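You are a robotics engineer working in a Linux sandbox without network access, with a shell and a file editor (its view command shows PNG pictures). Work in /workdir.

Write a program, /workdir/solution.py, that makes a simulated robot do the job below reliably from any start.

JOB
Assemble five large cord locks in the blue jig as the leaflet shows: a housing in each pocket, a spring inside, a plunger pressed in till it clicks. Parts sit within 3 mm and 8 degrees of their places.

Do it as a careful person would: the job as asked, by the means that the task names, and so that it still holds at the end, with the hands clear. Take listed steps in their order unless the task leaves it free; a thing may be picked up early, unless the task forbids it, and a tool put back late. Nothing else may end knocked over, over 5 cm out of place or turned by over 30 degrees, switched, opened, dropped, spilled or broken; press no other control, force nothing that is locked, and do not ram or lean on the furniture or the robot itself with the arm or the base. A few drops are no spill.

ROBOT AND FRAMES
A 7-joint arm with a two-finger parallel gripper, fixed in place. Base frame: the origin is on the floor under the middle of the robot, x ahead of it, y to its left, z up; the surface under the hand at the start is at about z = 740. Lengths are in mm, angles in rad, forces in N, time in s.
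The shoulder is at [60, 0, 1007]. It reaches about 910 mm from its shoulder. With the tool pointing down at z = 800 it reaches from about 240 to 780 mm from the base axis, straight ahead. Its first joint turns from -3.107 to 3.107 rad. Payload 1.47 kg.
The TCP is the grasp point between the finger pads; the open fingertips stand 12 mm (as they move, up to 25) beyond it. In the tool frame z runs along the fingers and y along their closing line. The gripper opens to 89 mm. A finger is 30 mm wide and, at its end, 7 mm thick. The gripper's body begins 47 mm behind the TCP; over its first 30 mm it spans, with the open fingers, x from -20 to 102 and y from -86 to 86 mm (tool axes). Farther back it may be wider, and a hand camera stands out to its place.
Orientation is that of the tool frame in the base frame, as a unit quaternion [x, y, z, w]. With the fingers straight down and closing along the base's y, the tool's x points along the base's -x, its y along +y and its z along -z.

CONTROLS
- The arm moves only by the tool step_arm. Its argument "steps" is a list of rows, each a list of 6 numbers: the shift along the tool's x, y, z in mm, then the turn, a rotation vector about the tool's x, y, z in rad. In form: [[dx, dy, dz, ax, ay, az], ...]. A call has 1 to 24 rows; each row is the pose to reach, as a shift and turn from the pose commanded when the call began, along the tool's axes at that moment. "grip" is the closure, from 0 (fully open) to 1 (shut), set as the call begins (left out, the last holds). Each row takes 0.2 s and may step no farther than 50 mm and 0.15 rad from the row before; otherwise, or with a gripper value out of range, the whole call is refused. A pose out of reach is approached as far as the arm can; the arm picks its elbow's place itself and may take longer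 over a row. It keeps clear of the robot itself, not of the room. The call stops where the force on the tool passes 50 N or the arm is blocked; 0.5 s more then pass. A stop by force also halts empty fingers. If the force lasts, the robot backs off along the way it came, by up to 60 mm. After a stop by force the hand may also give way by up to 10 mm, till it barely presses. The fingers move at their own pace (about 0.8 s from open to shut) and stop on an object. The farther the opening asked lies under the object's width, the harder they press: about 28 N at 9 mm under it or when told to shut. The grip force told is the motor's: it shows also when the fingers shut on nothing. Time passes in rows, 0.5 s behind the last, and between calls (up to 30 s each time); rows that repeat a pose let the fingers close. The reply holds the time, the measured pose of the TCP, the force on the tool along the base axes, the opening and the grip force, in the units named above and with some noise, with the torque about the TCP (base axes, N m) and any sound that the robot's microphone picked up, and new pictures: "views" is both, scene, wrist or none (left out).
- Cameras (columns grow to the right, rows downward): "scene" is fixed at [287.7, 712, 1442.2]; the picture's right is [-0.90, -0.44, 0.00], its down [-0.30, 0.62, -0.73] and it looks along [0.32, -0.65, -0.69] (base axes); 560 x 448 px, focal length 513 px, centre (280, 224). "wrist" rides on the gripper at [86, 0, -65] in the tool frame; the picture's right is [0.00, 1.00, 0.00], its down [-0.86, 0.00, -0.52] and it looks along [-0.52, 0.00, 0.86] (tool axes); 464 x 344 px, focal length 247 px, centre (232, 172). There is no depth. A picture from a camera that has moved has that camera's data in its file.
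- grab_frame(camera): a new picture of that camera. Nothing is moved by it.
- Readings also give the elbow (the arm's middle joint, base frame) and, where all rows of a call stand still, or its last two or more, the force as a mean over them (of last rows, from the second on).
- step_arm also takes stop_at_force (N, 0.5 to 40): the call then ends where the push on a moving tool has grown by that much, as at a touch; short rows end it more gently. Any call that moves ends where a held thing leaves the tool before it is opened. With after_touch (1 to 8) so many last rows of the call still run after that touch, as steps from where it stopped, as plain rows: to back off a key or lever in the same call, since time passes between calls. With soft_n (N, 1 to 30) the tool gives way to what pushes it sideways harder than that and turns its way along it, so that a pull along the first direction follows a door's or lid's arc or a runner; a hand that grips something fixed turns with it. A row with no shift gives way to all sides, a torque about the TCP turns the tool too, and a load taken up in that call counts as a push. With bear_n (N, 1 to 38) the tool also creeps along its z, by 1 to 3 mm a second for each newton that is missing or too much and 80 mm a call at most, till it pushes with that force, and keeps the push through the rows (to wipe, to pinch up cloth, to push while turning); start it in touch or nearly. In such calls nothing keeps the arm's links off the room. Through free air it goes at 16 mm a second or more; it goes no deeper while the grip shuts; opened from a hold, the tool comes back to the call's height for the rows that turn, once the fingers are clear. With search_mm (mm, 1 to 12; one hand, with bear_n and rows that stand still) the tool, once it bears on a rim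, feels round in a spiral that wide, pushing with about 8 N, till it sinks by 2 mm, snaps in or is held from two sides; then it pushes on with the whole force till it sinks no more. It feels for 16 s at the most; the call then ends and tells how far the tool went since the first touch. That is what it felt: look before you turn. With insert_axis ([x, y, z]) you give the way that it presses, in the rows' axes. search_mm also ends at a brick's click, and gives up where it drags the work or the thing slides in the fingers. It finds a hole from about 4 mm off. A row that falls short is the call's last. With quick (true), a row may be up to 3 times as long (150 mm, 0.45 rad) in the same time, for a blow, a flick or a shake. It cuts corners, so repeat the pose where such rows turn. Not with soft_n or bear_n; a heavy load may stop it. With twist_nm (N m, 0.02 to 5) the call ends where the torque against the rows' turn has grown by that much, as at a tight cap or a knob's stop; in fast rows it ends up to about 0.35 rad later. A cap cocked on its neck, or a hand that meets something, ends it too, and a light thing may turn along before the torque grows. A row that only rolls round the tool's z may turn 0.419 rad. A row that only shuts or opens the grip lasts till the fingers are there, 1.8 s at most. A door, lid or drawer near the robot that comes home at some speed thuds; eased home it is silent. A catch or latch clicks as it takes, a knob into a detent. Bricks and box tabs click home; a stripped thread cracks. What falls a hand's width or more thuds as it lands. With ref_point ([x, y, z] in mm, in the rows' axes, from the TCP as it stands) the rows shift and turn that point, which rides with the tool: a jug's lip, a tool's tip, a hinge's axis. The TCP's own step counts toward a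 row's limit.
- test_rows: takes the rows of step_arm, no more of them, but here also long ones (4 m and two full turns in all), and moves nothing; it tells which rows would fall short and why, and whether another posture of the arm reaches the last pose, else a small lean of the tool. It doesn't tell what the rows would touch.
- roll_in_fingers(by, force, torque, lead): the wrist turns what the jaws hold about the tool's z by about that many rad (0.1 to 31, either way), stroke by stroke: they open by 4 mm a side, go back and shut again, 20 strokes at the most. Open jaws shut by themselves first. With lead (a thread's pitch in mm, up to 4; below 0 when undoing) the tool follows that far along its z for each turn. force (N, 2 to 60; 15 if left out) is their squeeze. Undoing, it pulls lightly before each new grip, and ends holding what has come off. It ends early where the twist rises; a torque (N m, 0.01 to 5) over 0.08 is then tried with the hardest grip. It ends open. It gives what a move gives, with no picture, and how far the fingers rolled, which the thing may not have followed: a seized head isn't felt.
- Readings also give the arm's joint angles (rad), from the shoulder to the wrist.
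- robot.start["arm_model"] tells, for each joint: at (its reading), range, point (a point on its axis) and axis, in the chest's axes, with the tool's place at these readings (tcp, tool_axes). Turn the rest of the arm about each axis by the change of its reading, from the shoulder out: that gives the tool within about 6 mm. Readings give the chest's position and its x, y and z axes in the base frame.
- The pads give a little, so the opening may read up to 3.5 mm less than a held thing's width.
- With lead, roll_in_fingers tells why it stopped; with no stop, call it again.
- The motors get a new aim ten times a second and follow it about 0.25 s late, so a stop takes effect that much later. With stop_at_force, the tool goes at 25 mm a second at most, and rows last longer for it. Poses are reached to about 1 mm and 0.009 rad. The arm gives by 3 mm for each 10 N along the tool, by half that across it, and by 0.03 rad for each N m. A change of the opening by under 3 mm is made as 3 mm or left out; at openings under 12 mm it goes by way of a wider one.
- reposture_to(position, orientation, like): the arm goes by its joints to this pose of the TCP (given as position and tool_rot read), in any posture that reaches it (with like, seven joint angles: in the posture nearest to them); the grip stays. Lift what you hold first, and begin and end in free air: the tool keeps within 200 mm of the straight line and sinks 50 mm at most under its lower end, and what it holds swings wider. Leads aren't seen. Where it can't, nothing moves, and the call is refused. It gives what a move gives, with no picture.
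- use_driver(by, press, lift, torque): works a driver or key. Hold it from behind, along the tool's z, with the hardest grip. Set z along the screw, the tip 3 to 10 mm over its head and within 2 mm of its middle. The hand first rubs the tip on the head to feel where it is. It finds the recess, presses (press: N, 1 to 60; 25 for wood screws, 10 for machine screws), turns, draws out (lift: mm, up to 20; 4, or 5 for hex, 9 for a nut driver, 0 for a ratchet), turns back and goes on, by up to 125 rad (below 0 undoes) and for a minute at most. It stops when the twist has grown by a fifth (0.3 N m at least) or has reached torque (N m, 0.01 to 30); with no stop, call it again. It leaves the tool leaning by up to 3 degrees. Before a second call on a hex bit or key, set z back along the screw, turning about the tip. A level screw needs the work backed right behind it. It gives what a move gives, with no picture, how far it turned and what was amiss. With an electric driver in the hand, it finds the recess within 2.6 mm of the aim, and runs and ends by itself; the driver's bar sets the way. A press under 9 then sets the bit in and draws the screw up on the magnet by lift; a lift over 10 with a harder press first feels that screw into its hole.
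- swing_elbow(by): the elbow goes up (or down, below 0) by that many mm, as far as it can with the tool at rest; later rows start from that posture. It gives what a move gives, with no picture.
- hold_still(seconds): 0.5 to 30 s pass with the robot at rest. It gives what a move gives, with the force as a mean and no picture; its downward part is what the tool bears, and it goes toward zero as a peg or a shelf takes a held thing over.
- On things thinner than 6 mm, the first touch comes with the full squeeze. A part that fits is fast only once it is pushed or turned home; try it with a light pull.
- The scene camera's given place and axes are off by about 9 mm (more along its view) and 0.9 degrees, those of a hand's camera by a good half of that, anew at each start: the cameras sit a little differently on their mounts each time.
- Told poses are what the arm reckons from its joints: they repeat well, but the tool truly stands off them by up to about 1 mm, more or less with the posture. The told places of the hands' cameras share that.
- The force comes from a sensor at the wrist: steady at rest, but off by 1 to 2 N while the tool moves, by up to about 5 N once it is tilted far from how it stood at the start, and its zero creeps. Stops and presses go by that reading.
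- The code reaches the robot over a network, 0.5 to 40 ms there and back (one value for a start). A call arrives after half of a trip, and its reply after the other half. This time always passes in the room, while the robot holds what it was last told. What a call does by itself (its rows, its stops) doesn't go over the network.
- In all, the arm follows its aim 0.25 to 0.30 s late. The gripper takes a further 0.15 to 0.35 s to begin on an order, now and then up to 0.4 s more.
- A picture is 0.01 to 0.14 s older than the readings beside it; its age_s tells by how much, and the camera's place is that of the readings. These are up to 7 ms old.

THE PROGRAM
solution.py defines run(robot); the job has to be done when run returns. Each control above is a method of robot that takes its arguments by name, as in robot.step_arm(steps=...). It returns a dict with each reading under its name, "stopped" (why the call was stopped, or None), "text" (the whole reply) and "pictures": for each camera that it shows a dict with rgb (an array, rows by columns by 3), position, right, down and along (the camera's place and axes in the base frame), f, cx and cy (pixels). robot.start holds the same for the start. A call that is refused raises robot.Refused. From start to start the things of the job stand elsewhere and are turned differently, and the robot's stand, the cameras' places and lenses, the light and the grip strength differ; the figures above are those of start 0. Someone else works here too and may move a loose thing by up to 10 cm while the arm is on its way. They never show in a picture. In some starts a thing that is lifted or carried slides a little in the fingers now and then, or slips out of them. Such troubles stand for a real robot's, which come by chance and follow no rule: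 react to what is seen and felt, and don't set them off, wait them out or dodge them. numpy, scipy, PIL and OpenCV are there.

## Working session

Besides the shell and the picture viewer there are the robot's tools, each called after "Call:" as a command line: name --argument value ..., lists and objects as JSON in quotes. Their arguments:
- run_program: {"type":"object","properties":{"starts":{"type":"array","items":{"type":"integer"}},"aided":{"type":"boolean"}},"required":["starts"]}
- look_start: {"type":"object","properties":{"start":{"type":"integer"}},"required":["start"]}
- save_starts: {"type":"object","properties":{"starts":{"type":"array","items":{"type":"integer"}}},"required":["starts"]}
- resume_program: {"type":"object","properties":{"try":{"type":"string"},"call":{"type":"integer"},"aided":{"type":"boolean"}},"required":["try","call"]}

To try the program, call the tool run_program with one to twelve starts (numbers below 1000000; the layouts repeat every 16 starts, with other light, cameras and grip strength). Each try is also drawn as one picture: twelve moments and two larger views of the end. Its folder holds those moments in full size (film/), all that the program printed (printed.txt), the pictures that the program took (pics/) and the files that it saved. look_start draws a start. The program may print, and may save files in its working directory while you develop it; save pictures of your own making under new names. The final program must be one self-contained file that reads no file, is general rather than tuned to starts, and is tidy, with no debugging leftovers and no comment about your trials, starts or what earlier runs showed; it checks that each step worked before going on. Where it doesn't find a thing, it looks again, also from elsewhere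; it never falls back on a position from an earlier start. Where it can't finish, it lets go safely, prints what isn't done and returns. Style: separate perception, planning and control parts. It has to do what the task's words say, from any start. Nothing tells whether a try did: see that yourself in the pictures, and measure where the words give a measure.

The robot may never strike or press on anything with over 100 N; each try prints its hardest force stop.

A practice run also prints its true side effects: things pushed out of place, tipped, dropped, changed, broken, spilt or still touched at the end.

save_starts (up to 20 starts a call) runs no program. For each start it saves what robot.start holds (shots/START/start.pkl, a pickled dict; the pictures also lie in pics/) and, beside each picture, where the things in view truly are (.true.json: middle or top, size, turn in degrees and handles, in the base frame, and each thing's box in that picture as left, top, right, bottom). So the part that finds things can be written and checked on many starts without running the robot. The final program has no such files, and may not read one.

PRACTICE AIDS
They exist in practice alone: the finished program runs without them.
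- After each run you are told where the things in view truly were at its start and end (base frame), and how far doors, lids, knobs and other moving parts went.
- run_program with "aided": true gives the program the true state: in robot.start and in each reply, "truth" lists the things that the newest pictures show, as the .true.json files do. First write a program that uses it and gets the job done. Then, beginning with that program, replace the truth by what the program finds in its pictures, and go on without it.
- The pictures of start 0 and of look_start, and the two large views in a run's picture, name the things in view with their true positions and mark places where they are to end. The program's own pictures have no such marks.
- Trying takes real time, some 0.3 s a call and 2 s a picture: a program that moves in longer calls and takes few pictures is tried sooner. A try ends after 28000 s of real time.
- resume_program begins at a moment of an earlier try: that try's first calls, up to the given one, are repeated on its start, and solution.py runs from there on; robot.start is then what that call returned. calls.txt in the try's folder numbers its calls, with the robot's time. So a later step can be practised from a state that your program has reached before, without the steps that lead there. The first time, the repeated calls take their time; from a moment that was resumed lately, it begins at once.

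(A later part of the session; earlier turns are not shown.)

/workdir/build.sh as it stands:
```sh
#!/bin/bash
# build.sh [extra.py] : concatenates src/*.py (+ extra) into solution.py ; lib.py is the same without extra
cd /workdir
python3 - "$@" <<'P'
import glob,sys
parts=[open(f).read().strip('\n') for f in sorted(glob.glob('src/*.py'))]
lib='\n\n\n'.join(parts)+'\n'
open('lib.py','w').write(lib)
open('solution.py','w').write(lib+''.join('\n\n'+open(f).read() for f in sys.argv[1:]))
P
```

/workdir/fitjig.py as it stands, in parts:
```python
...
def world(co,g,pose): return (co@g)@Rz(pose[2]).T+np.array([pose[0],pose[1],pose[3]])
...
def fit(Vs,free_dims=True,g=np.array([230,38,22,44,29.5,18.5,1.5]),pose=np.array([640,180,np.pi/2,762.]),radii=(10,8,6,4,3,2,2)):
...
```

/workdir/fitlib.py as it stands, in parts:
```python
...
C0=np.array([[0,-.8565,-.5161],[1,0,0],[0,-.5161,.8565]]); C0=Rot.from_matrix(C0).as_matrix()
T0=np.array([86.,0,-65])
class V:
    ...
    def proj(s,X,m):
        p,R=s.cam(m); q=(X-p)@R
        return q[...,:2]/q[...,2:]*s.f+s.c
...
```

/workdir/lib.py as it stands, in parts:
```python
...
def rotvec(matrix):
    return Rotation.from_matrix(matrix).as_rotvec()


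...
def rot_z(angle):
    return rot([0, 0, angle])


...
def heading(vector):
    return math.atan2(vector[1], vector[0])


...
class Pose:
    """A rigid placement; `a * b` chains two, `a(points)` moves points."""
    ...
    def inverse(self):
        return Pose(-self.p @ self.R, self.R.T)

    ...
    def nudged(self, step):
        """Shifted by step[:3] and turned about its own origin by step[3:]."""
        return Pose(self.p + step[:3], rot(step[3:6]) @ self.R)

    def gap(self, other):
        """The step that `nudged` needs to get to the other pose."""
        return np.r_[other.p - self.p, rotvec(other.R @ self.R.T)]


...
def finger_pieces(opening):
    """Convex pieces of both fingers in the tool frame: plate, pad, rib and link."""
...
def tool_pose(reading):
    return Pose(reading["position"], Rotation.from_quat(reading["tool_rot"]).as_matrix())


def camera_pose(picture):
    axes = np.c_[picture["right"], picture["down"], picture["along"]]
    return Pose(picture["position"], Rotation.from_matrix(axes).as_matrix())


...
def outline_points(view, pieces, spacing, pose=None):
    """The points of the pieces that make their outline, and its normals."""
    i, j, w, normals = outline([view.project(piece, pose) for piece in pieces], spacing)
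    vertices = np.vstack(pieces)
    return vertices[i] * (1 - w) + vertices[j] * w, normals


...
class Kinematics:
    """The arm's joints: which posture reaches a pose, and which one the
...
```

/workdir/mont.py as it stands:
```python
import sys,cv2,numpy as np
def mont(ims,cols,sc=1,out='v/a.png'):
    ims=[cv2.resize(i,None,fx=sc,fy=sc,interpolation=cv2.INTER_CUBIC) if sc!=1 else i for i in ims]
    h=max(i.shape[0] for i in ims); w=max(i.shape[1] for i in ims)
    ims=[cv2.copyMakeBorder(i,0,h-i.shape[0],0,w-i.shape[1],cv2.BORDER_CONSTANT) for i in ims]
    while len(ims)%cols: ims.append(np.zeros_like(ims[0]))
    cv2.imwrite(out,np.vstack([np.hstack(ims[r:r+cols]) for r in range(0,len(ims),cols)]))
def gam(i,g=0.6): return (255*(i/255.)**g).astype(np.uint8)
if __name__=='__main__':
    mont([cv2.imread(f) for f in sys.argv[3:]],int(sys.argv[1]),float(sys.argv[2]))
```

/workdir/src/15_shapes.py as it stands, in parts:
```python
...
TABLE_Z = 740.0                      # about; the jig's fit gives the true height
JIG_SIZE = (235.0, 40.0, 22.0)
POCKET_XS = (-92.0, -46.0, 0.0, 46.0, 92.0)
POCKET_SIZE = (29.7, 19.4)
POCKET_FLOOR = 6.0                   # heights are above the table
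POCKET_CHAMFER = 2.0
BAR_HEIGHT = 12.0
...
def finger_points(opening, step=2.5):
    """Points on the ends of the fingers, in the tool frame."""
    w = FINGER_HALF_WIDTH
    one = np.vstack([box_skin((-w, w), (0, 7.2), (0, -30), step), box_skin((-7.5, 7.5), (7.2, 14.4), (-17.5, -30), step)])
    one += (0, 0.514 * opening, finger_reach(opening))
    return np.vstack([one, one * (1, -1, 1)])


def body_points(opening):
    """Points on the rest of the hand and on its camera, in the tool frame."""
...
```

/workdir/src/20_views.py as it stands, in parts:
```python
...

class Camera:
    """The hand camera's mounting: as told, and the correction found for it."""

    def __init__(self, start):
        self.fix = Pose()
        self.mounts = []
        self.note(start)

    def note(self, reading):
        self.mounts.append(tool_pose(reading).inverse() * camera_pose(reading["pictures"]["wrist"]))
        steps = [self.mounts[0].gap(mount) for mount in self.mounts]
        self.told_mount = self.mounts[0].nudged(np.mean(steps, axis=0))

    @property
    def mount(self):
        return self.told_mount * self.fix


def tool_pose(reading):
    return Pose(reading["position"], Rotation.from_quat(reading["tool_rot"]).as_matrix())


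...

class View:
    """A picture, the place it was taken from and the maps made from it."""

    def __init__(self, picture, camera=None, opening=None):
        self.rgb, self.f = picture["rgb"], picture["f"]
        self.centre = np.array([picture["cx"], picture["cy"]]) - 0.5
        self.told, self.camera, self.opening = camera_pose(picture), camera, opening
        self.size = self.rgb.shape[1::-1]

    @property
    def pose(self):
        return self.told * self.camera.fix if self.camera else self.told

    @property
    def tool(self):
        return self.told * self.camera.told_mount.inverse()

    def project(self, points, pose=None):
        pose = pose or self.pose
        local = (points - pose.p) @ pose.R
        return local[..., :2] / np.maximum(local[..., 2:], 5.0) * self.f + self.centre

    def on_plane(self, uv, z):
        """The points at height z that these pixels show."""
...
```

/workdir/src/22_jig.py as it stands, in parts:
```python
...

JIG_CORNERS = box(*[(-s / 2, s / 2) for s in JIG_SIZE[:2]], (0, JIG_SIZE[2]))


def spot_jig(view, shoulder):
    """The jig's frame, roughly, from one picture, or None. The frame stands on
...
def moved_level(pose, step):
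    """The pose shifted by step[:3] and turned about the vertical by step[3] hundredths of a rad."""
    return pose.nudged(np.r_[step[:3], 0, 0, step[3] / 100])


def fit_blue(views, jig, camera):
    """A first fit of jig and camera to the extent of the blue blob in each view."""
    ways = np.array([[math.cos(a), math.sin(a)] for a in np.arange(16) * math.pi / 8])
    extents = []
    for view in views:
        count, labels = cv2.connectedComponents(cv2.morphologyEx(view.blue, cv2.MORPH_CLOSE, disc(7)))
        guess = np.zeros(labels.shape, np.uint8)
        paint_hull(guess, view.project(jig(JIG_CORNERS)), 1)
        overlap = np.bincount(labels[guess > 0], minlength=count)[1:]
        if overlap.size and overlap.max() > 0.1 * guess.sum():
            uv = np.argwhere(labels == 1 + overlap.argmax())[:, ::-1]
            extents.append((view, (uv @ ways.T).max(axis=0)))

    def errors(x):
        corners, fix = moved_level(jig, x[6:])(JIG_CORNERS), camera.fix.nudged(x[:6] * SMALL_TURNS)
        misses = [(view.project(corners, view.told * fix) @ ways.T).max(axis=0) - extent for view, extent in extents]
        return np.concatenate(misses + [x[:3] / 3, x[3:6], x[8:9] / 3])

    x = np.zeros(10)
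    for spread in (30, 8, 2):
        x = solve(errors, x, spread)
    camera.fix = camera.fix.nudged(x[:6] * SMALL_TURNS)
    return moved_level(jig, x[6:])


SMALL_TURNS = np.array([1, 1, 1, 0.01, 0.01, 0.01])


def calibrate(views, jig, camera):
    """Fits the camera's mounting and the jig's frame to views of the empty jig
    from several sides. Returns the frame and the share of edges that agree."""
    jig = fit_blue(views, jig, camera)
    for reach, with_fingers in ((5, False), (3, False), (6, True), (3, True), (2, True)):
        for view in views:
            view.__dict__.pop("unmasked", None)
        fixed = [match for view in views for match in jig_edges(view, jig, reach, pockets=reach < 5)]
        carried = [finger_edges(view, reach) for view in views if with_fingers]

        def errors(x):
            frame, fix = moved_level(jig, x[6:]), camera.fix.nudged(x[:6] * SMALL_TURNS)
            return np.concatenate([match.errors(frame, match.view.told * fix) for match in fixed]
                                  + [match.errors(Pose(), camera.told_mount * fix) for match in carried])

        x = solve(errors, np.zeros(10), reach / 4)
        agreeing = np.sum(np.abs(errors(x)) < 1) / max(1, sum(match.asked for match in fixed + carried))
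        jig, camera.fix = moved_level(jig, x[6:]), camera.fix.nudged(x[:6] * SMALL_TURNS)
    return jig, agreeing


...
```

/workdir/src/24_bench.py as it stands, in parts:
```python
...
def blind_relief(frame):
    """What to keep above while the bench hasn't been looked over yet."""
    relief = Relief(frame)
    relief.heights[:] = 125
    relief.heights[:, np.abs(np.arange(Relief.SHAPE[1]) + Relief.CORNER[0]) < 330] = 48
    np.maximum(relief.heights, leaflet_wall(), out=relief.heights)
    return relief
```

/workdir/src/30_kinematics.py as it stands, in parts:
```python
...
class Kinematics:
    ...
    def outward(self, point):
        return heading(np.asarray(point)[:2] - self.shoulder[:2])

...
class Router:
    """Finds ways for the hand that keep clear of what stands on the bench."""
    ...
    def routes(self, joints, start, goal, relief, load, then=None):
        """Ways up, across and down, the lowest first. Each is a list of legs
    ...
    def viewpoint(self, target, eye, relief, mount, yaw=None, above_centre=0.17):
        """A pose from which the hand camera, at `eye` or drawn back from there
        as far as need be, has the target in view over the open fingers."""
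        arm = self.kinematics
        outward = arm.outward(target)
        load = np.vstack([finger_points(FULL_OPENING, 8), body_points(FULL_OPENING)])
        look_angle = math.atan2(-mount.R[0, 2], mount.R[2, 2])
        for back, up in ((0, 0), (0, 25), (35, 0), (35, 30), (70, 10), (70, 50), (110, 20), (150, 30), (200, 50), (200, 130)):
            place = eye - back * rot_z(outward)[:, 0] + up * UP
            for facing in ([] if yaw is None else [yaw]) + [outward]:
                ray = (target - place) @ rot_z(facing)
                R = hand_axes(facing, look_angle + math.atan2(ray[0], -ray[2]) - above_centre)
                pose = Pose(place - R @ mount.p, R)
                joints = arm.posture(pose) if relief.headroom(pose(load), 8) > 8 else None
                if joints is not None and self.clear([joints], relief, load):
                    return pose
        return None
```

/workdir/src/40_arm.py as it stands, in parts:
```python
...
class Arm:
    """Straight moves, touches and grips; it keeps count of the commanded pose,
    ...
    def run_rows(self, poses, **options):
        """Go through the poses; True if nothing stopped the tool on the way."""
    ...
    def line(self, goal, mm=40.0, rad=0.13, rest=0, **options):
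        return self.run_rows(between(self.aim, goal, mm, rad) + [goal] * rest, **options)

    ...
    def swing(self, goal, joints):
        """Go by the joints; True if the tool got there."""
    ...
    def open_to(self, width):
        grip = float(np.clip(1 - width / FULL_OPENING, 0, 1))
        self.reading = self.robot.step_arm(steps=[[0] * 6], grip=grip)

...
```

```bash
cd /workdir && cat > t1.py <<'E'
from lib import *
import pickle
np.set_printoptions(suppress=True,linewidth=200,precision=2)
L=[]
for r in ('002','003','004','006','007'): L+=[dict(l,run=r) for l in pickle.load(open(f'runs/{r}_start0/log.pkl','rb')) if abs(l['pic']['f']-247.4)<1]
A=[];b=[]
for l in L:
    c=camera_pose(l['pic']); A.append(np.c_[l['R'],np.eye(3)]); b.append(c.p-l['p'])
x=np.linalg.lstsq(np.vstack(A),np.concatenate(b),rcond=None)[0]; print(x)
for l,a,bb in list(zip(L,A,b))[::2]:
    print(l['run'],l['tag'],l['p'],np.degrees(heading(l['R'][:,1])).round(),np.degrees(np.arccos(-l['R'][2,2])).round(),'res',bb-a@x,'vs nominal',bb-l['R']@np.array([86,0,-65]))
for i in range(16):
    s=pickle.load(open(f'shots/{i}/start.pkl','rb'))
    m=tool_pose(s).inverse()*camera_pose(s['pictures']['wrist']); print(i,m.p, np.degrees(rotvec(m.R)),s['pictures']['wrist']['f'])
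E
python3 t1.py
```

```text
[ 86.36  -0.01 -64.7    0.53   1.39   0.38]
002 over [ 600.4  178.8 1001. ] 90.0 0.0 res [-0.07  0.02 -0.09] vs nominal [0.1 1.4 0. ]
002 leaf2 [690.1 257.  959.4] 90.0 17.0 res [0.03 0.13 0.03] vs nominal [0.31 1.51 0.02]
002 jig [620.7 179.1 805. ] 90.0 0.0 res [-0.03  0.22  0.07] vs nominal [0.14 1.6  0.16]
002 grip [519.3 100.5 899.2] 90.0 0.0 res [-0.08  0.07  0.23] vs nominal [0.09 1.46 0.32]
002 grip [519.3 100.5 899.2] 90.0 0.0 res [-0.08  0.07  0.23] vs nominal [0.09 1.46 0.32]
002 h [491.6  71.2 805.8] 141.0 0.0 res [0.04 0.02 0.03] vs nominal [0.35 1.12 0.12]
002 p [530.2 148.9 774.9] 90.0 0.0 res [ 0.04  0.09 -0.  ] vs nominal [0.21 1.48 0.09]
003 finger [429.9 100.  900. ] -79.0 0.0 res [ 0.14 -0.27 -0.29] vs nominal [ 1.02  1.19 -0.2 ]
003 finger [429.9 100.  900. ] -79.0 0.0 res [ 0.14 -0.27 -0.29] vs nominal [ 1.02  1.19 -0.2 ]
003 finger [429.9 100.  900. ] -79.0 0.0 res [ 0.14 -0.27 -0.29] vs nominal [ 1.02  1.19 -0.2 ]
003 finger [430. 100. 900.] -79.0 0.0 res [ 0.04 -0.27 -0.29] vs nominal [ 0.92  1.19 -0.2 ]
003 jig [560.3 180.1 862.6] -90.0 31.0 res [0.25 0.16 0.  ] vs nominal [1.24 1.55 0.32]
003 jig [551.9 179.7 804.4] -90.0 60.0 res [ 0.06  0.3  -0.22] vs nominal [1.02 1.7  0.33]
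003 jig [597.8 136.5 896. ] -45.0 20.0 res [-0.2  -0.11 -0.29] vs nominal [ 0.64  1.6  -0.06]
003 jig [654.4 165.9 877.5] 45.0 10.0 res [ 0.24  0.04 -0.  ] vs nominal [0.47 1.72 0.15]
003 jig [668.7 145.  879.4] -30.0 28.0 res [-0.21 -0.25  0.17] vs nominal [0.49 1.55 0.4 ]
003 jig [640.1 217.  912.9] -180.0 20.0 res [ 0.37  0.14 -0.15] vs nominal [0.9  1.09 0.08]
003 jig [628.7 237.9 883.6] -119.0 28.0 res [-0.14 -0.16  0.25] vs nominal [0.75 0.97 0.49]
003 housing [456.5 264.7 799.9] -43.0 31.0 res [-0.04  0.03 -0.07] vs nominal [0.8  1.76 0.25]
003 housing [451.5 260.4 841.6] -43.0 15.0 res [-0.31  0.08  0.09] vs nominal [0.4  1.67 0.1 ]
003 housing [518.6 262.9 842.6] 47.0 14.0 res [ 0.13  0.04 -0.14] vs nominal [ 0.46  1.61 -0.13]
003 housing [513.4 267.9 800.6] 47.0 31.0 res [-0.01 -0.16  0.19] vs nominal [0.18 1.54 0.5 ]
003 housing [419.6 294.3 799.9] -90.0 10.0 res [-0.04  0.6   0.03] vs nominal [0.9  1.99 0.19]
003 plunger [453.5 147.5 808.6] -90.0 0.0 res [-0.    0.31 -0.2 ] vs nominal [ 0.89  1.7  -0.11]
003 plunger [476.8  94.1 808.8] -45.0 0.0 res [ 0.04 -0.15 -0.13] vs nominal [ 0.82  1.5  -0.04]
003 plunger [530.4 107.5 800.4] 0.0 31.0 res [ 0.01 -0.09  0.28] vs nominal [0.53 1.76 0.59]
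003 plunger [530.  204.9 806.5] 152.0 8.0 res [ 0.12 -0.03 -0.05] vs nominal [0.45 1.05 0.05]
003 spring [529.9 204.9 806.5] 152.0 8.0 res [ 0.01  0.07 -0.04] vs nominal [0.34 1.15 0.06]
003 spring [529.9 204.9 806.5] 152.0 8.0 res [ 0.01  0.07 -0.04] vs nominal [0.34 1.15 0.06]
004 finger [399.3 179.6 850.4] -0.0 10.0 res [-0.19  0.12  0.25] vs nominal [0.33 1.91 0.4 ]
004 finger [399.3 179.6 850.4] -0.0 10.0 res [-0.19  0.12  0.25] vs nominal [0.33 1.91 0.4 ]
004 finger [399.3 179.6 850.4] -0.0 10.0 res [0.01 0.12 0.25] vs nominal [0.54 1.91 0.4 ]
004 finger [399.3 179.6 850.4] -0.0 10.0 res [-0.19  0.12  0.25] vs nominal [0.33 1.91 0.4 ]
004 finger [399.3 179.6 850.4] -0.0 10.0 res [-0.19  0.12  0.25] vs nominal [0.33 1.91 0.4 ]
006 hold [492.1  72.4 840.2] -38.0 0.0 res [ 0.02 -0.12  0.14] vs nominal [0.76 1.56 0.22]
006 done [640.5 181.7 850.4] 0.0 0.0 res [-0.12 -0.26 -0.21] vs nominal [ 0.41  1.49 -0.12]
006 over [640.  227.3 812.3] -180.0 0.0 res [ 0.19 -0.13 -0.19] vs nominal [ 0.73  0.9  -0.1 ]
006 hold [551.3  53.  850. ] -90.0 0.0 res [0.04 0.15 0.04] vs nominal [0.93 1.54 0.13]
006 done [640.5 180.9 850.2] -90.0 0.0 res [-0.06  0.15  0.04] vs nominal [0.83 1.54 0.13]
006 hold [638.4 376.1 850.4] -0.0 0.0 res [ 0.23 -0.06 -0.01] vs nominal [0.75 1.69 0.08]
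006 done [640.5 226.4 849.7] -0.0 0.0 res [-0.09  0.04 -0.11] vs nominal [ 0.43  1.79 -0.02]
007 pre [545.4 229.3 784.8] 26.0 40.0 res [ 0.04 -0.14 -0.18] vs nominal [ 0.53  1.32 -0.25]
007 hold [545.5 229.1 870.1] 26.0 40.0 res [0.15 0.06 0.05] vs nominal [ 0.64  1.52 -0.02]
007 over [613.9 181.2 818.6] -90.0 50.0 res [-0.05 -0.1   0.19] vs nominal [0.94 1.29 0.66]
007 rel [614.2 180.9 798.4] -90.0 50.0 res [-0.05 -0.2  -0.11] vs nominal [0.94 1.19 0.36]
007 pressed [639.6 181.1 860.1] -90.0 0.0 res [-0.13  0.01 -0.23] vs nominal [ 0.76  1.4  -0.14]
007 grasp [512.5 149.9 770.1] 89.0 40.0 res [ 0.01  0.09 -0.07] vs nominal [ 0.45  1.48 -0.15]
007 over [614.8 227.4 838.1] -90.0 50.0 res [ 0.13  0.3  -0.14] vs nominal [1.12 1.69 0.33]
007 in [614.4 226.8 798.8] -90.0 50.0 res [ 0.03 -0.19  0.16] vs nominal [1.02 1.2  0.63]
007 done [614.8 227.  859.4] -90.0 50.0 res [ 0.13 -0.09 -0.14] vs nominal [1.12 1.3  0.33]
0 [ 85.7   1.5 -65.2] [-24.32 -24.39  87.64] 247.4
1 [ 85.03   0.16 -64.93] [-24.42 -24.45  87.44] 247.4
2 [ 85.1   -0.47 -65.1 ] [-24.48 -24.33  87.6 ] 247.4
3 [ 85.    0.2 -65.1] [-24.38 -24.33  87.51] 247.4
4 [ 85.9    1.47 -65.  ] [-24.33 -24.44  87.57] 247.4
5 [ 86.1   -1.93 -65.1 ] [-24.39 -24.21  87.67] 247.4
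6 [ 85.2  -1.2 -65. ] [-24.49 -24.48  87.52] 247.4
7 [ 87.   -1.2 -64.9] [-24.43 -24.29  87.53] 247.4
8 [ 87.43   0.83 -64.72] [-24.43 -24.42  87.55] 247.4
9 [ 88.3  -0.4 -65.1] [-24.46 -24.44  87.52] 247.4
10 [ 85.5   0.8 -65.3] [-24.46 -24.3   87.49] 247.4
11 [ 85.67   1.5  -65.17] [-24.41 -24.36  87.62] 247.4
12 [ 85.    0.  -60.1] [-24.47 -24.34  87.6 ] 247.4
13 [ 86.2    1.53 -65.  ] [-24.41 -24.43  87.58] 247.4
14 [ 84.97   0.9  -65.27] [-24.27 -24.43  87.61] 247.4
15 [ 87.93   0.1  -64.82] [-24.42 -24.35  87.57] 247.4
```

```bash
cd /workdir && cat > t1.py <<'E'
from lib import *
import pickle
np.set_printoptions(suppress=True,linewidth=200,precision=2)
L=[]
for r in ('006','007'): L+=[dict(l,run=r) for l in pickle.load(open(f'runs/{r}_start0/log.pkl','rb')) if abs(l['pic']['f']-247.4)<1]
print(L[0]['truth'][:2] if isinstance(L[0]['truth'],list) else L[0]['truth'])
for l in L:
    if l['tag'] in('hold','over','in','grasp'):
        T=Pose(l['p'],l['R']); c=camera_pose(l['pic']); d=c.p-T([86,0,-65])
        for t in l['truth']:
            m=t.get('middle') or t.get('centre')
            if m is None: continue
            q=T.inverse()(m)
            if np.linalg.norm(q)<36 and abs(q[1])<4: print(l['run'],l['tag'],t['name'],m,'in tool',q,'d in tool',d@T.R,'y axis',T.R[:,1])
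E
python3 t1.py; ls runs; cat runs/006_start0/printed.txt | head -40
```

```text
[{'name': 'large housing', 'centre': [492.0, 72.0, 811.0], 'size': [29.0, 18.0, 36.0], 'yaw': 52.0, 'tilt': 0, 'foot_top_z': [793.0, 829.0]}, {'name': 'large spring', 'centre': [754.0, 102.0, 749.0], 'size': [9.0, 9.0, 18.0], 'yaw': 151.0, 'tilt': 0, 'foot_top_z': [740.0, 758.0]}]
006 hold large housing [492.0, 72.0, 811.0] in tool [-0.4   0.22 29.2 ] d in tool [ 1.7  -0.35 -0.22] y axis [ 0.79 -0.61 -0.  ]
006 over large housing [640.0, 180.0, 783.0] in tool [-1.22 -0.21 28.69] d in tool [1.98 0.53 0.08] y axis [ 1.   -0.01  0.  ]
006 hold large housing [485.0, 296.0, 811.0] in tool [ 0.4  -0.04 28.7 ] d in tool [-0.24 -1.41  0.06] y axis [-0.69 -0.73  0.  ]
006 over large housing [640.0, 226.0, 783.0] in tool [ 1.3  -0.08 29.3 ] d in tool [-0.89 -0.73  0.1 ] y axis [-1.   -0.01  0.  ]
006 hold large spring [551.0, 53.0, 823.0] in tool [-0.35 -0.05 27.  ] d in tool [ 0.93 -1.54 -0.13] y axis [-0. -1.  0.]
006 over large spring [640.0, 181.0, 794.0] in tool [-0.1   0.05 26.9 ] d in tool [ 1.   -1.44 -0.6 ] y axis [-0. -1.  0.]
006 hold large spring [639.0, 375.0, 824.0] in tool [-1.14  0.49 26.4 ] d in tool [ 1.69  0.75 -0.07] y axis [ 1. -0.  0.]
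006 over large spring [641.0, 226.0, 794.0] in tool [-1.14  0.57 26.8 ] d in tool [ 1.59  0.34 -0.08] y axis [ 1. -0.  0.]
007 grasp large plunger [554.0, 213.0, 745.0] in tool [ 2.23  0.15 31.46] d in tool [ 0.88  0.92 -0.71] y axis [0.9  0.44 0.  ]
007 hold large plunger [554.0, 212.0, 844.0] in tool [ 2.21  0.11 32.26] d in tool [ 0.85  1.24 -0.68] y axis [0.9  0.44 0.  ]
007 over large plunger [640.0, 181.0, 819.0] in tool [ 2.33  0.26 32.34] d in tool [ 1.06 -1.6   0.71] y axis [-0. -1. -0.]
007 over large plunger [640.0, 181.0, 800.0] in tool [ 2.64  0.16 31.94] d in tool [ 1.1  -1.3   0.29] y axis [-0. -1. -0.]
007 in large plunger [640.0, 181.0, 780.0] in tool [ 2.6  -0.14 31.58] d in tool [ 0.87 -1.2   0.48] y axis [-0. -1. -0.]
007 grasp large plunger [530.0, 149.0, 745.0] in tool [ 2.65 -0.68 30.49] d in tool [-0.23  1.48  0.39] y axis [0.02 1.   0.  ]
007 hold large plunger [530.0, 149.0, 845.0] in tool [ 2.71 -0.62 30.79] d in tool [-0.45  1.63  0.44] y axis [0.02 1.   0.  ]
007 over large plunger [640.0, 227.0, 821.0] in tool [ 3.07  0.36 30.3 ] d in tool [ 0.96 -1.7   0.64] y axis [-0. -1. -0.]
007 over large plunger [640.0, 227.0, 800.0] in tool [ 3.23  0.   30.95] d in tool [ 0.93 -1.41  0.28] y axis [-0.01 -1.   -0.  ]
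007 in large plunger [640.0, 227.0, 782.0] in tool [ 3.56 -0.3  30.41] d in tool [ 1.13 -1.21  0.37] y axis [-0.01 -1.   -0.  ]
002_start0
003_start0
004_start0
005_start0
006_start0
007_start0
008_start0
grasp [492.0, 72.0, 787.2] F [-0.1, 0.0, 0.4] op 17.9 23.3 ['mean force: [-0.05, -0.02, 0.39]']
   truth hold [('hou', [492.0, 72.0, 811.0], 52.0, 0, [793.0, 829.0])]
seat [640.3, 180.7, 793.0] F [-0.3, 0.0, 0.8] op 17.9 22.6 ['stopped in row 24: touch']
   truth done [('hou', [640.0, 180.0, 764.0], 90.0, 0, [746.0, 782.0])]
grasp [484.2, 296.3, 787.5] F [0.1, -0.2, 0.2] op 17.9 24.7 ['mean force: [0.02, -0.19, 0.28]']
   truth hold [('hou', [485.0, 296.0, 811.0], 136.0, 1, [792.0, 829.0])]
seat [640.3, 227.3, 793.2] F [-0.1, -0.3, 0.8] op 17.9 24.4 ['stopped in row 23: touch']
   truth done [('hou', [640.0, 226.0, 764.0], 90.0, 0, [746.0, 782.0])]
grasp [551.3, 52.6, 775.7] F [0.1, 0.1, 0.4] op 8.7 17.0 ['mean force: [0.07, 0.02, 0.4]']
   truth hold [('spr', [551.0, 53.0, 823.0], -86.0, 0, [814.0, 832.0])]
seat [640.8, 181.2, 806.9] F [0.1, 0.1, 0.9] op 8.7 17.3 ['stopped in row 16: touch']
   truth done [('hou', [640.0, 180.0, 764.0], 90.0, 0, [746.0, 782.0]), ('spr', [640.0, 179.0, 758.0], -58.0, 0, [749.0, 767.0])]
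   truth top [('hou', [640.0, 180.0, 764.0], 90.0, 0, [746.0, 782.0]), ('spr', [640.0, 179.0, 758.0], -58.0, 0, [749.0, 767.0])]
grasp [638.8, 376.0, 775.9] F [0.4, 0.0, 0.7] op 8.7 15.5 ['mean force: [0.21, 0.05, 0.56]']
   truth hold [('spr', [639.0, 375.0, 824.0], 59.0, 0, [814.0, 833.0])]
seat [640.7, 226.7, 806.9] F [0.1, 0.1, 0.7] op 8.7 15.3 ['stopped in row 16: touch']
   truth done [('hou', [640.0, 226.0, 764.0], 90.0, 0, [746.0, 782.0]), ('spr', [640.0, 226.0, 758.0], 69.0, 0, [749.0, 767.0])]
   truth top [('hou', [640.0, 226.0, 764.0], 90.0, 0, [746.0, 782.0]), ('spr', [640.0, 226.0, 758.0], 69.0, 0, [749.0, 767.0])]
```

```bash
cd /workdir && cat > t1.py <<'E'
import fitjig
from fitjig import *
L=pickle.load(open('runs/003_start0/log.pkl','rb'))
for mode in ('told','tool','tool-d'):
    Vs=[V(l) for l in L if l['tag']=='jig']
    if mode!='told':
        for v in Vs:
            d=v.tp-(v.p+v.R@T0)
            v.tp=v.p+v.R@T0-(d if mode=='tool-d' else 0); v.tR=v.R@C0
    m,pose,g,M=fit(Vs)
    S=[]
    for v,(co,n,q,k) in zip(Vs,M):
        f=lambda x:((v.proj(world(co,g,pose+np.r_[x[0],x[1],x[3],x[2]]),m)-q)*n).sum(1)
        s=least_squares(f,np.zeros(4),loss='cauchy',f_scale=.5,x_scale='jac'); S.append(np.r_[s.x[:3],np.degrees(s.x[3])])
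    print(mode,np.std(S,axis=0).round(3))
E
python3 t1.py
```

```text
med 0.167 m [ 1.84 -0.49 -0.52] [-0.15 -0.36 -0.15] pose [640.232 181.235   1.567 762.642] g [235.37  39.86  21.67  46.12  29.78  19.47   2.05]
told [0.146 0.266 0.288 0.037]
med 0.132 m [ 1.88 -0.64 -0.59] [-0.15 -0.39 -0.04] pose [639.96  179.945   1.566 762.158] g [235.73  39.82  21.68  46.07  29.69  18.93   1.47]
tool [0.134 0.174 0.256 0.057]
med 0.14 m [ 1.95 -1.18 -0.8 ] [-0.2  -0.46  0.26] pose [639.414 178.614   1.56  761.814] g [236.04  39.79  21.74  46.09  29.57  18.56   1.15]
tool-d [0.148 0.234 0.307 0.06 ]
```

```bash
cd /workdir
python3 - <<'E'
import re
p='src/20_views.py'; s=open(p).read()
a=s.index('class Camera:'); b=s.index('def tool_pose')
s=s[:a]+'''class Camera:
    """The hand camera's place on the tool: as told at first, then as calibrated."""

    def __init__(self, start):
        self.mount = tool_pose(start).inverse() * camera_pose(start["pictures"]["wrist"])


'''+s[b:]
a=s.index('class View:'); b=s.index('    def project(')
s=s[:a]+'''class View:
    """A picture, the place it was taken from and the maps made from it.
    With a `camera` it is the hand camera's picture, else the scene camera's."""

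    def __init__(self, reading, camera=None):
        picture = reading["pictures"]["wrist" if camera else "scene"]
        self.rgb, self.f, self.size = picture["rgb"], picture["f"], picture["rgb"].shape[1::-1]
        self.centre = np.array([picture["cx"], picture["cy"]]) - 0.5
        self.camera, self.told = camera, camera_pose(picture)
        self.tool, self.opening = tool_pose(reading), reading["opening"]

    @property
    def pose(self):
        return self.tool * self.camera.mount if self.camera else self.told

'''+s[b:]
open(p,'w').write(s)
p='src/22_jig.py'; s=open(p).read()
s=s.replace('''corners, fix = moved_level(jig, x[6:])(JIG_CORNERS), camera.fix.nudged(x[:6] * SMALL_TURNS)
        misses = [(view.project(corners, view.told * fix)''','''corners, mount = moved_level(jig, x[6:])(JIG_CORNERS), camera.mount.nudged(x[:6] * SMALL_TURNS)
        misses = [(view.project(corners, view.tool * mount)''')
s=s.replace('camera.fix = camera.fix.nudged','camera.mount = camera.mount.nudged')
s=s.replace('frame, fix = moved_level(jig, x[6:]), camera.fix.nudged','frame, mount = moved_level(jig, x[6:]), camera.mount.nudged')
s=s.replace('match.view.told * fix','match.view.tool * mount').replace('camera.told_mount * fix','mount')
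s=s.replace('jig, camera.fix = moved_level(jig, x[6:]), camera.fix.nudged','jig, camera.mount = moved_level(jig, x[6:]), camera.mount.nudged')
s=s.replace('\n\nSMALL_TURNS = np.array([1, 1, 1, 0.01, 0.01, 0.01])\n','')
s=s.replace('(0, JIG_SIZE[2]))\n','(0, JIG_SIZE[2]))\nSMALL_TURNS = np.array([1, 1, 1, 0.01, 0.01, 0.01])   # fits count turns in hundredths of a rad\n',1)
open(p,'w').write(s)
p='src/15_shapes.py'; s=open(p).read()
s=s.replace('JIG_SIZE = (235.0, 40.0, 22.0)','JIG_SIZE = (235.6, 39.9, 22.0)').replace('POCKET_SIZE = (29.7, 19.4)','POCKET_SIZE = (29.7, 18.9)').replace('POCKET_CHAMFER = 2.0','POCKET_CHAMFER = 1.5')
open(p,'w').write(s)
E
./build.sh; cat > devlib2.py <<'E'
from lib import *
import pickle,time,glob
np.set_printoptions(suppress=True,linewidth=200,precision=2)
def old_reading(l):
    return dict(position=l['p'],tool_rot=Rotation.from_matrix(l['R']).as_quat(),opening=l['opening'],pictures={'wrist':l['pic']},truth=l.get('truth'),tag=l['tag'])
E
cat > t_jig.py <<'E'
from devlib2 import *
s=pickle.load(open('shots/0/start.pkl','rb')); cam=Camera(s); k=Kinematics(s); m0=cam.mount
L=pickle.load(open('runs/003_start0/log.pkl','rb'))
V=[View(old_reading(l),cam) for l in L if l['tag']=='jig']
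j0=spot_jig(View(s),k.shoulder)
for sel in (range(14),(0,2,3,5,10),(1,2,4,9,10)):
    cam.mount=m0; t=time.time(); j,a=calibrate([V[i] for i in sel],j0,cam); print(j.p,heading(j.R[:,1]),a,cam.mount.p,np.degrees(m0.gap(cam.mount)[3:]),time.time()-t)
E
python3 t_jig.py
```

```text
[640.08 179.9  740.94] -0.0006935765979268726 0.8666825661817315 [ 89.41   1.39 -65.61] [ 0.31 -0.71 -0.16] 2.1107163429260254
[640.04 179.89 740.8 ] 0.0005186698917845908 0.8812754409769336 [ 89.47   1.26 -65.52] [ 0.31 -0.72 -0.22] 0.48402833938598633
[640.1  179.92 741.11] -0.000763299540494625 0.931958762886598 [ 89.32   1.34 -65.74] [ 0.3  -0.59 -0.18] 0.5353958606719971
```

```bash
cd /workdir && cat > t1.py <<'E'
from devlib2 import *
import lib
from mont import *
s=pickle.load(open('shots/0/start.pkl','rb')); cam=Camera(s); k=Kinematics(s); m0=cam.mount
L=pickle.load(open('runs/003_start0/log.pkl','rb'))
V=[View(old_reading(l),cam) for l in L if l['tag']=='jig']
j0=spot_jig(View(s),k.shoulder)
fe=lib.finger_edges
def nofe(view,reach):
    m=fe(view,reach); m.points,m.normals,m.found=m.points[:1],m.normals[:1],m.found[:1]; return m
lib.finger_edges=nofe
for sel in ((0,2,3,5,10),(1,2,4,9,10),range(14)):
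    cam.mount=m0; t=time.time(); j,a=calibrate([V[i] for i in sel],j0,cam); print(j.p,heading(j.R[:,1]),a,cam.mount.p,np.degrees(m0.gap(cam.mount)[3:]),time.time()-t)
ims=[]
for l in [l for l in L if l['tag']=='finger'][:8:2]:
    v=View(old_reading(l),cam); im=cv2.resize(gam(v.rgb[:,:,::-1]),None,fx=3,fy=3,interpolation=cv2.INTER_CUBIC)
    pts,n=outline_points(v,finger_pieces(v.opening),2,cam.mount)
    for p in ((v.project(pts,cam.mount)+.5)*3-.5).round().astype(int): cv2.circle(im,tuple(map(int,p)),1,(0,0,255),-1)
    ims.append(im[500:,150:1250])
mont(ims,2,0.8)
E
python3 t1.py
```

```text
[640.06 179.83 740.36] -0.003757366920124695 0.49632598530394123 [ 87.7    0.73 -64.94] [ 0.09 -0.35 -0.07] 0.610140323638916
[640.16 179.87 740.54] -0.005739232486769302 0.5071283095723014 [ 87.93   1.16 -65.03] [ 0.15 -0.35  0.07] 0.649022102355957
[640.05 179.95 740.16] -0.0048234493034921225 0.47622394003279456 [ 86.88   1.67 -65.07] [ 0.28 -0.16  0.08] 1.2934870719909668
```

View /workdir/v/a.png

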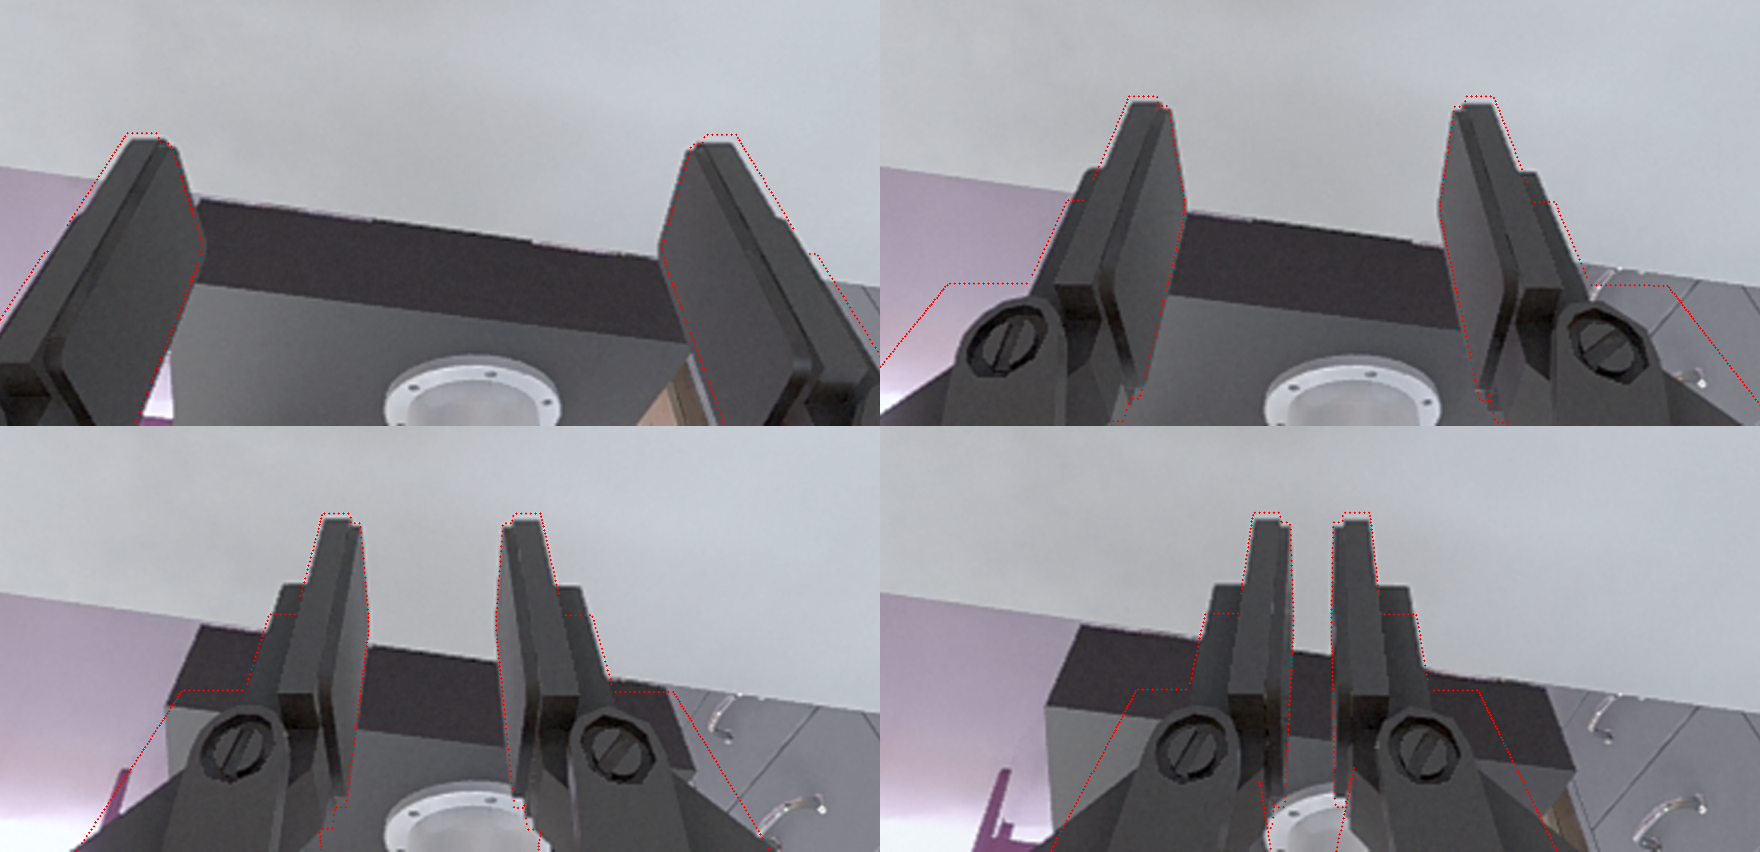

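```bash
cd /workdir && cat > src/45_pilot.py <<'E'
# ======================================================================
# Control: going places and taking pictures
# ======================================================================

class Pilot:
    """Takes the hand to poses and viewpoints, over what is known of the bench."""

    def __init__(self, robot):
        self.robot, self.arm = robot, Arm(robot)
        self.kinematics = Kinematics(robot.start)
        self.router = Router(self.kinematics)
        self.camera = Camera(robot.start)

    def travel(self, goal, relief, cargo=None, then=None):
        """Go to the goal, in a posture that can go on to `then`; True if it got
        there. `cargo` has the points of a held thing in the tool frame."""
        arm = self.arm
        load = hand_points(arm.opening, 6)
        load = load if cargo is None else np.vstack([load, cargo])
        for _ in range(3):
            legs = next(self.router.routes(arm.joints, arm.aim, goal, relief, load, then), None)
            if legs is None:
                return False
            if all(self.fly(pose, joints) for pose, joints in legs) and np.linalg.norm(arm.pose.p - goal.p) < 3:
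                return True
        return False

    def fly(self, pose, joints):
        if joints is not None:
            return self.arm.swing(pose, joints)
        return np.abs(self.arm.aim.gap(pose) * Kinematics.LEVER).max() < 0.05 or self.arm.line(pose)

    def picture(self):
        self.arm.run_rows([self.arm.aim], views="wrist")
        return View(self.arm.reading, self.camera)

    def look(self, target, eye, relief, yaw=None):
        """A view of the target from about `eye`, or None."""
        pose = self.router.viewpoint(target, eye, relief, self.camera.mount, yaw)
        return self.picture() if pose is not None and self.travel(pose, relief) else None
E
cat >> src/15_shapes.py <<'E'


def hand_points(opening, step=2.5):
    return np.vstack([finger_points(opening, step), body_points(opening)])
E
sed -i 's/load = np.vstack(\[finger_points(FULL_OPENING, 8), body_points(FULL_OPENING)\])/load = hand_points(FULL_OPENING, 8)/' src/30_kinematics.py
cat > x_data.py <<'E'
import pickle,time
def run(robot):
    P=Pilot(robot); arm=P.arm; k=P.kinematics
    log=[]; truth={}
    def keep(v,tag,**kw):
        if v is None: print('no view',tag,kw); return
        r=dict(arm.reading); r.update(tag=tag,**kw); log.append(r)
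    jig=spot_jig(View(robot.start),k.shoulder)
    blind=blind_relief(jig)
    out=k.outward(jig.p); away=heading(jig.R[:,1])
    top=jig([0,0,22])
    views=[]
    for eye,yaw in (((0,-90,210),0),((-70,-60,190),0.7),((70,-60,190),-0.7),((0,-20,200),1.5),((0,-20,200),-1.5),((0,-160,170),0),((60,40,190),0.3),((-60,40,190),-0.3),((-40,-110,200),2.2),((40,-110,200),-2.2)):
        v=P.look(top,jig(eye),blind,away-yaw); keep(v,'jig',eye=eye)
        if v is not None: views.append(v)
    t=time.time(); jig,agree=calibrate(views,jig,P.camera); print('jig',jig.p.round(2),round(agree,2),P.camera.mount.p.round(2),round(time.time()-t,1))
    blind=blind_relief(jig)
    v=P.look(jig([0,-120,0]),jig([0,-100,230]),blind)
    for w in (70,50,36,27,18,9,89):
        arm.open_to(w); keep(P.picture(),'finger')
    for row,vv in enumerate((-190,-45,100)):
        for u in (-225,-75,75,225)[::1-2*(row%2)]:
            keep(P.look(jig([u,vv+40,0]),jig([u,vv,250]),blind),'survey',eye=(u,vv))
    things=[]
    for r in [robot.start]+log:
        for t in r.get('truth') or []:
            if t['name'].startswith('large ') and not any(o['name']==t['name'] and np.linalg.norm(np.subtract(o['centre'],t['centre']))<5 for o in things): things.append(t)
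    print(len(things),'things')
    for t in sorted(things,key=lambda t:k.outward(t['centre'])):
        c=np.array(t['centre']); o=rot_z(k.outward(c))
        for side in (-1,1):
            keep(P.look(c,np.r_[c[:2],jig.p[2]+165]+o@[-35,55*side,0],blind),'close',thing=t)
    pickle.dump(dict(start=robot.start,log=log,things=things),open('data.pkl','wb'))
    print('time',arm.reading['time_s'])
E
./build.sh x_data.py
```

```text
(no output)
```

Call:
run_program --starts '[0,9]' --aided true

```text
start 0: the program ran to its end; ended at 203 s after 131 calls; force stops 0; side effects: none; picture: runs/009_start0/film.png
truly, at the start (base frame, mm): large housing middle [492.0, 71.0, 758.0], turned 52.0 degrees; large spring middle [754.0, 102.0, 749.0], turned 151.0 degrees; large housing middle [484.0, 295.0, 758.0], turned 137.0 degrees; large spring middle [638.0, 375.0, 749.0], turned 58.0 degrees; large housing middle [588.0, 309.0, 758.0], turned 100.0 degrees; large housing middle [703.0, 27.0, 758.0], turned -2.0 degrees; large spring middle [764.0, 246.0, 749.0], turned 167.0 degrees; large housing middle [470.0, -10.0, 758.0], turned 133.0 degrees; large spring middle [551.0, 52.0, 749.0], turned -86.0 degrees; large plunger middle [575.0, 383.0, 745.0], turned -145.0 degrees; large plunger middle [544.0, -53.0, 745.0], turned -98.0 degrees; large plunger middle [690.0, 128.0, 745.0], turned 165.0 degrees; large plunger middle [553.0, 212.0, 745.0], turned -154.0 degrees; large plunger middle [530.0, 148.0, 745.0], turned -91.0 degrees; press nest middle [560.0, -180.0, 753.0], turned -90.0 degrees; press nest middle [550.0, -120.0, 753.0], turned -90.0 degrees
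truly, at the end (base frame, mm): large spring middle [754.0, 102.0, 749.0], turned 151.0 degrees; large housing middle [484.0, 295.0, 758.0], turned 137.0 degrees; large spring middle [638.0, 375.0, 749.0], turned 58.0 degrees; large housing middle [588.0, 309.0, 758.0], turned 100.0 degrees; large housing middle [703.0, 27.0, 758.0], turned -2.0 degrees; large spring middle [551.0, 52.0, 749.0], turned -86.0 degrees; large plunger middle [575.0, 383.0, 745.0], turned -145.0 degrees; large plunger middle [544.0, -53.0, 745.0], turned -98.0 degrees; large plunger middle [690.0, 128.0, 745.0], turned 165.0 degrees; large plunger middle [553.0, 212.0, 745.0], turned -154.0 degrees; sample case middle [600.0, 555.0, 759.0], turned -90.0 degrees; blue sample lock middle [725.0, 459.0, 749.0], turned -83.0 degrees; orange sample lock middle [725.0, 521.0, 749.0], turned -95.0 degrees; spring peg bar middle [730.0, 225.0, 749.0], turned -90.0 degrees; white sample lock middle [725.0, 583.0, 749.0], turned -81.0 degrees; yellow sample lock middle [803.0, 459.0, 749.0], turned -87.0 degrees
jig [640.11 180.02 740.71] 0.87 [ 89.41   1.32 -65.58] 1.0
15 things
no view close {'thing': {'name': 'large plunger', 'centre': [544.0, -53.0, 745.0], 'size': [14.0, 9.0, 31.0], 'yaw': -98.0, 'tilt': 90, 'foot_top_z': [740.0, 749.0]}}
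no view close {'thing': {'name': 'large plunger', 'centre': [544.0, -53.0, 745.0], 'size': [14.0, 9.0, 31.0], 'yaw': -98.0, 'tilt': 90, 'foot_top_z': [740.0, 749.0]}}
no view close {'thing': {'name': 'large housing', 'centre': [470.0, -10.0, 758.0], 'size': [29.0, 18.0, 36.0], 'yaw': 133.0, 'tilt': 0, 'foot_top_z': [740.0, 776.0]}}
no view close {'thing': {'name': 'large plunger', 'centre': [553.0, 212.0, 745.0], 'size': [14.0, 9.0, 31.0], 'yaw': -154.0, 'tilt': 90, 'foot_top_z': [740.0, 749.0]}}
time 203.2

start 9: the program ran to its end; ended at 195 s after 128 calls; force stops 0; side effects: none; picture: runs/009_start9/film.png
truly, at the start (base frame, mm): large housing middle [507.0, -393.0, 758.0], turned 59.0 degrees; large spring middle [796.0, -434.0, 749.0], turned 17.0 degrees; large housing middle [575.0, -301.0, 758.0], turned 135.0 degrees; large spring middle [611.0, -431.0, 749.0], turned 136.0 degrees; large housing middle [502.0, -319.0, 758.0], turned 43.0 degrees; large spring middle [433.0, -533.0, 749.0], turned 50.0 degrees; large housing middle [503.0, -543.0, 758.0], turned -107.0 degrees; large spring middle [544.0, -574.0, 761.0], turned -6.0 degrees; large housing middle [524.0, -673.0, 758.0], turned -17.0 degrees; large spring middle [583.0, -440.0, 749.0], turned 87.0 degrees; large plunger middle [546.0, -218.0, 745.0], turned 171.0 degrees; large plunger middle [563.0, -647.0, 745.0], turned 22.0 degrees; large plunger middle [643.0, -330.0, 762.0], turned -96.0 degrees; large plunger middle [505.0, -248.0, 745.0], turned -10.0 degrees; large plunger middle [440.0, -612.0, 745.0], turned -58.0 degrees
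truly, at the end (base frame, mm): large housing middle [507.0, -393.0, 758.0], turned 59.0 degrees; large housing middle [575.0, -301.0, 758.0], turned 135.0 degrees; large spring middle [611.0, -431.0, 749.0], turned 136.0 degrees; large housing middle [502.0, -319.0, 758.0], turned 43.0 degrees; large spring middle [433.0, -533.0, 749.0], turned 50.0 degrees; large housing middle [503.0, -543.0, 758.0], turned -107.0 degrees; large spring middle [544.0, -574.0, 761.0], turned -6.0 degrees; large housing middle [524.0, -673.0, 758.0], turned -17.0 degrees; large spring middle [583.0, -440.0, 749.0], turned 87.0 degrees; large plunger middle [546.0, -218.0, 745.0], turned 171.0 degrees; large plunger middle [563.0, -647.0, 745.0], turned 22.0 degrees; large plunger middle [643.0, -330.0, 762.0], turned -96.0 degrees; large plunger middle [505.0, -248.0, 745.0], turned -10.0 degrees; large plunger middle [440.0, -612.0, 745.0], turned -58.0 degrees; sample case middle [816.0, -102.0, 759.0], turned -135.0 degrees; blue sample lock middle [837.0, -259.0, 749.0], turned -128.0 degrees
jig [ 579.59 -396.14  740.84] 0.86 [ 90.45   1.56 -66.04] 1.0
15 things
no view close {'thing': {'name': 'large housing', 'centre': [502.0, -319.0, 758.0], 'size': [29.0, 18.0, 36.0], 'yaw': 43.0, 'tilt': 0, 'foot_top_z': [740.0, 776.0]}}
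no view close {'thing': {'name': 'large plunger', 'centre': [505.0, -248.0, 745.0], 'size': [14.0, 9.0, 31.0], 'yaw': -10.0, 'tilt': 90, 'foot_top_z': [740.0, 749.0]}}
no view close {'thing': {'name': 'large plunger', 'centre': [546.0, -218.0, 745.0], 'size': [14.0, 9.0, 31.0], 'yaw': 171.0, 'tilt': 90, 'foot_top_z': [740.0, 749.0]}}
time 195.0
```

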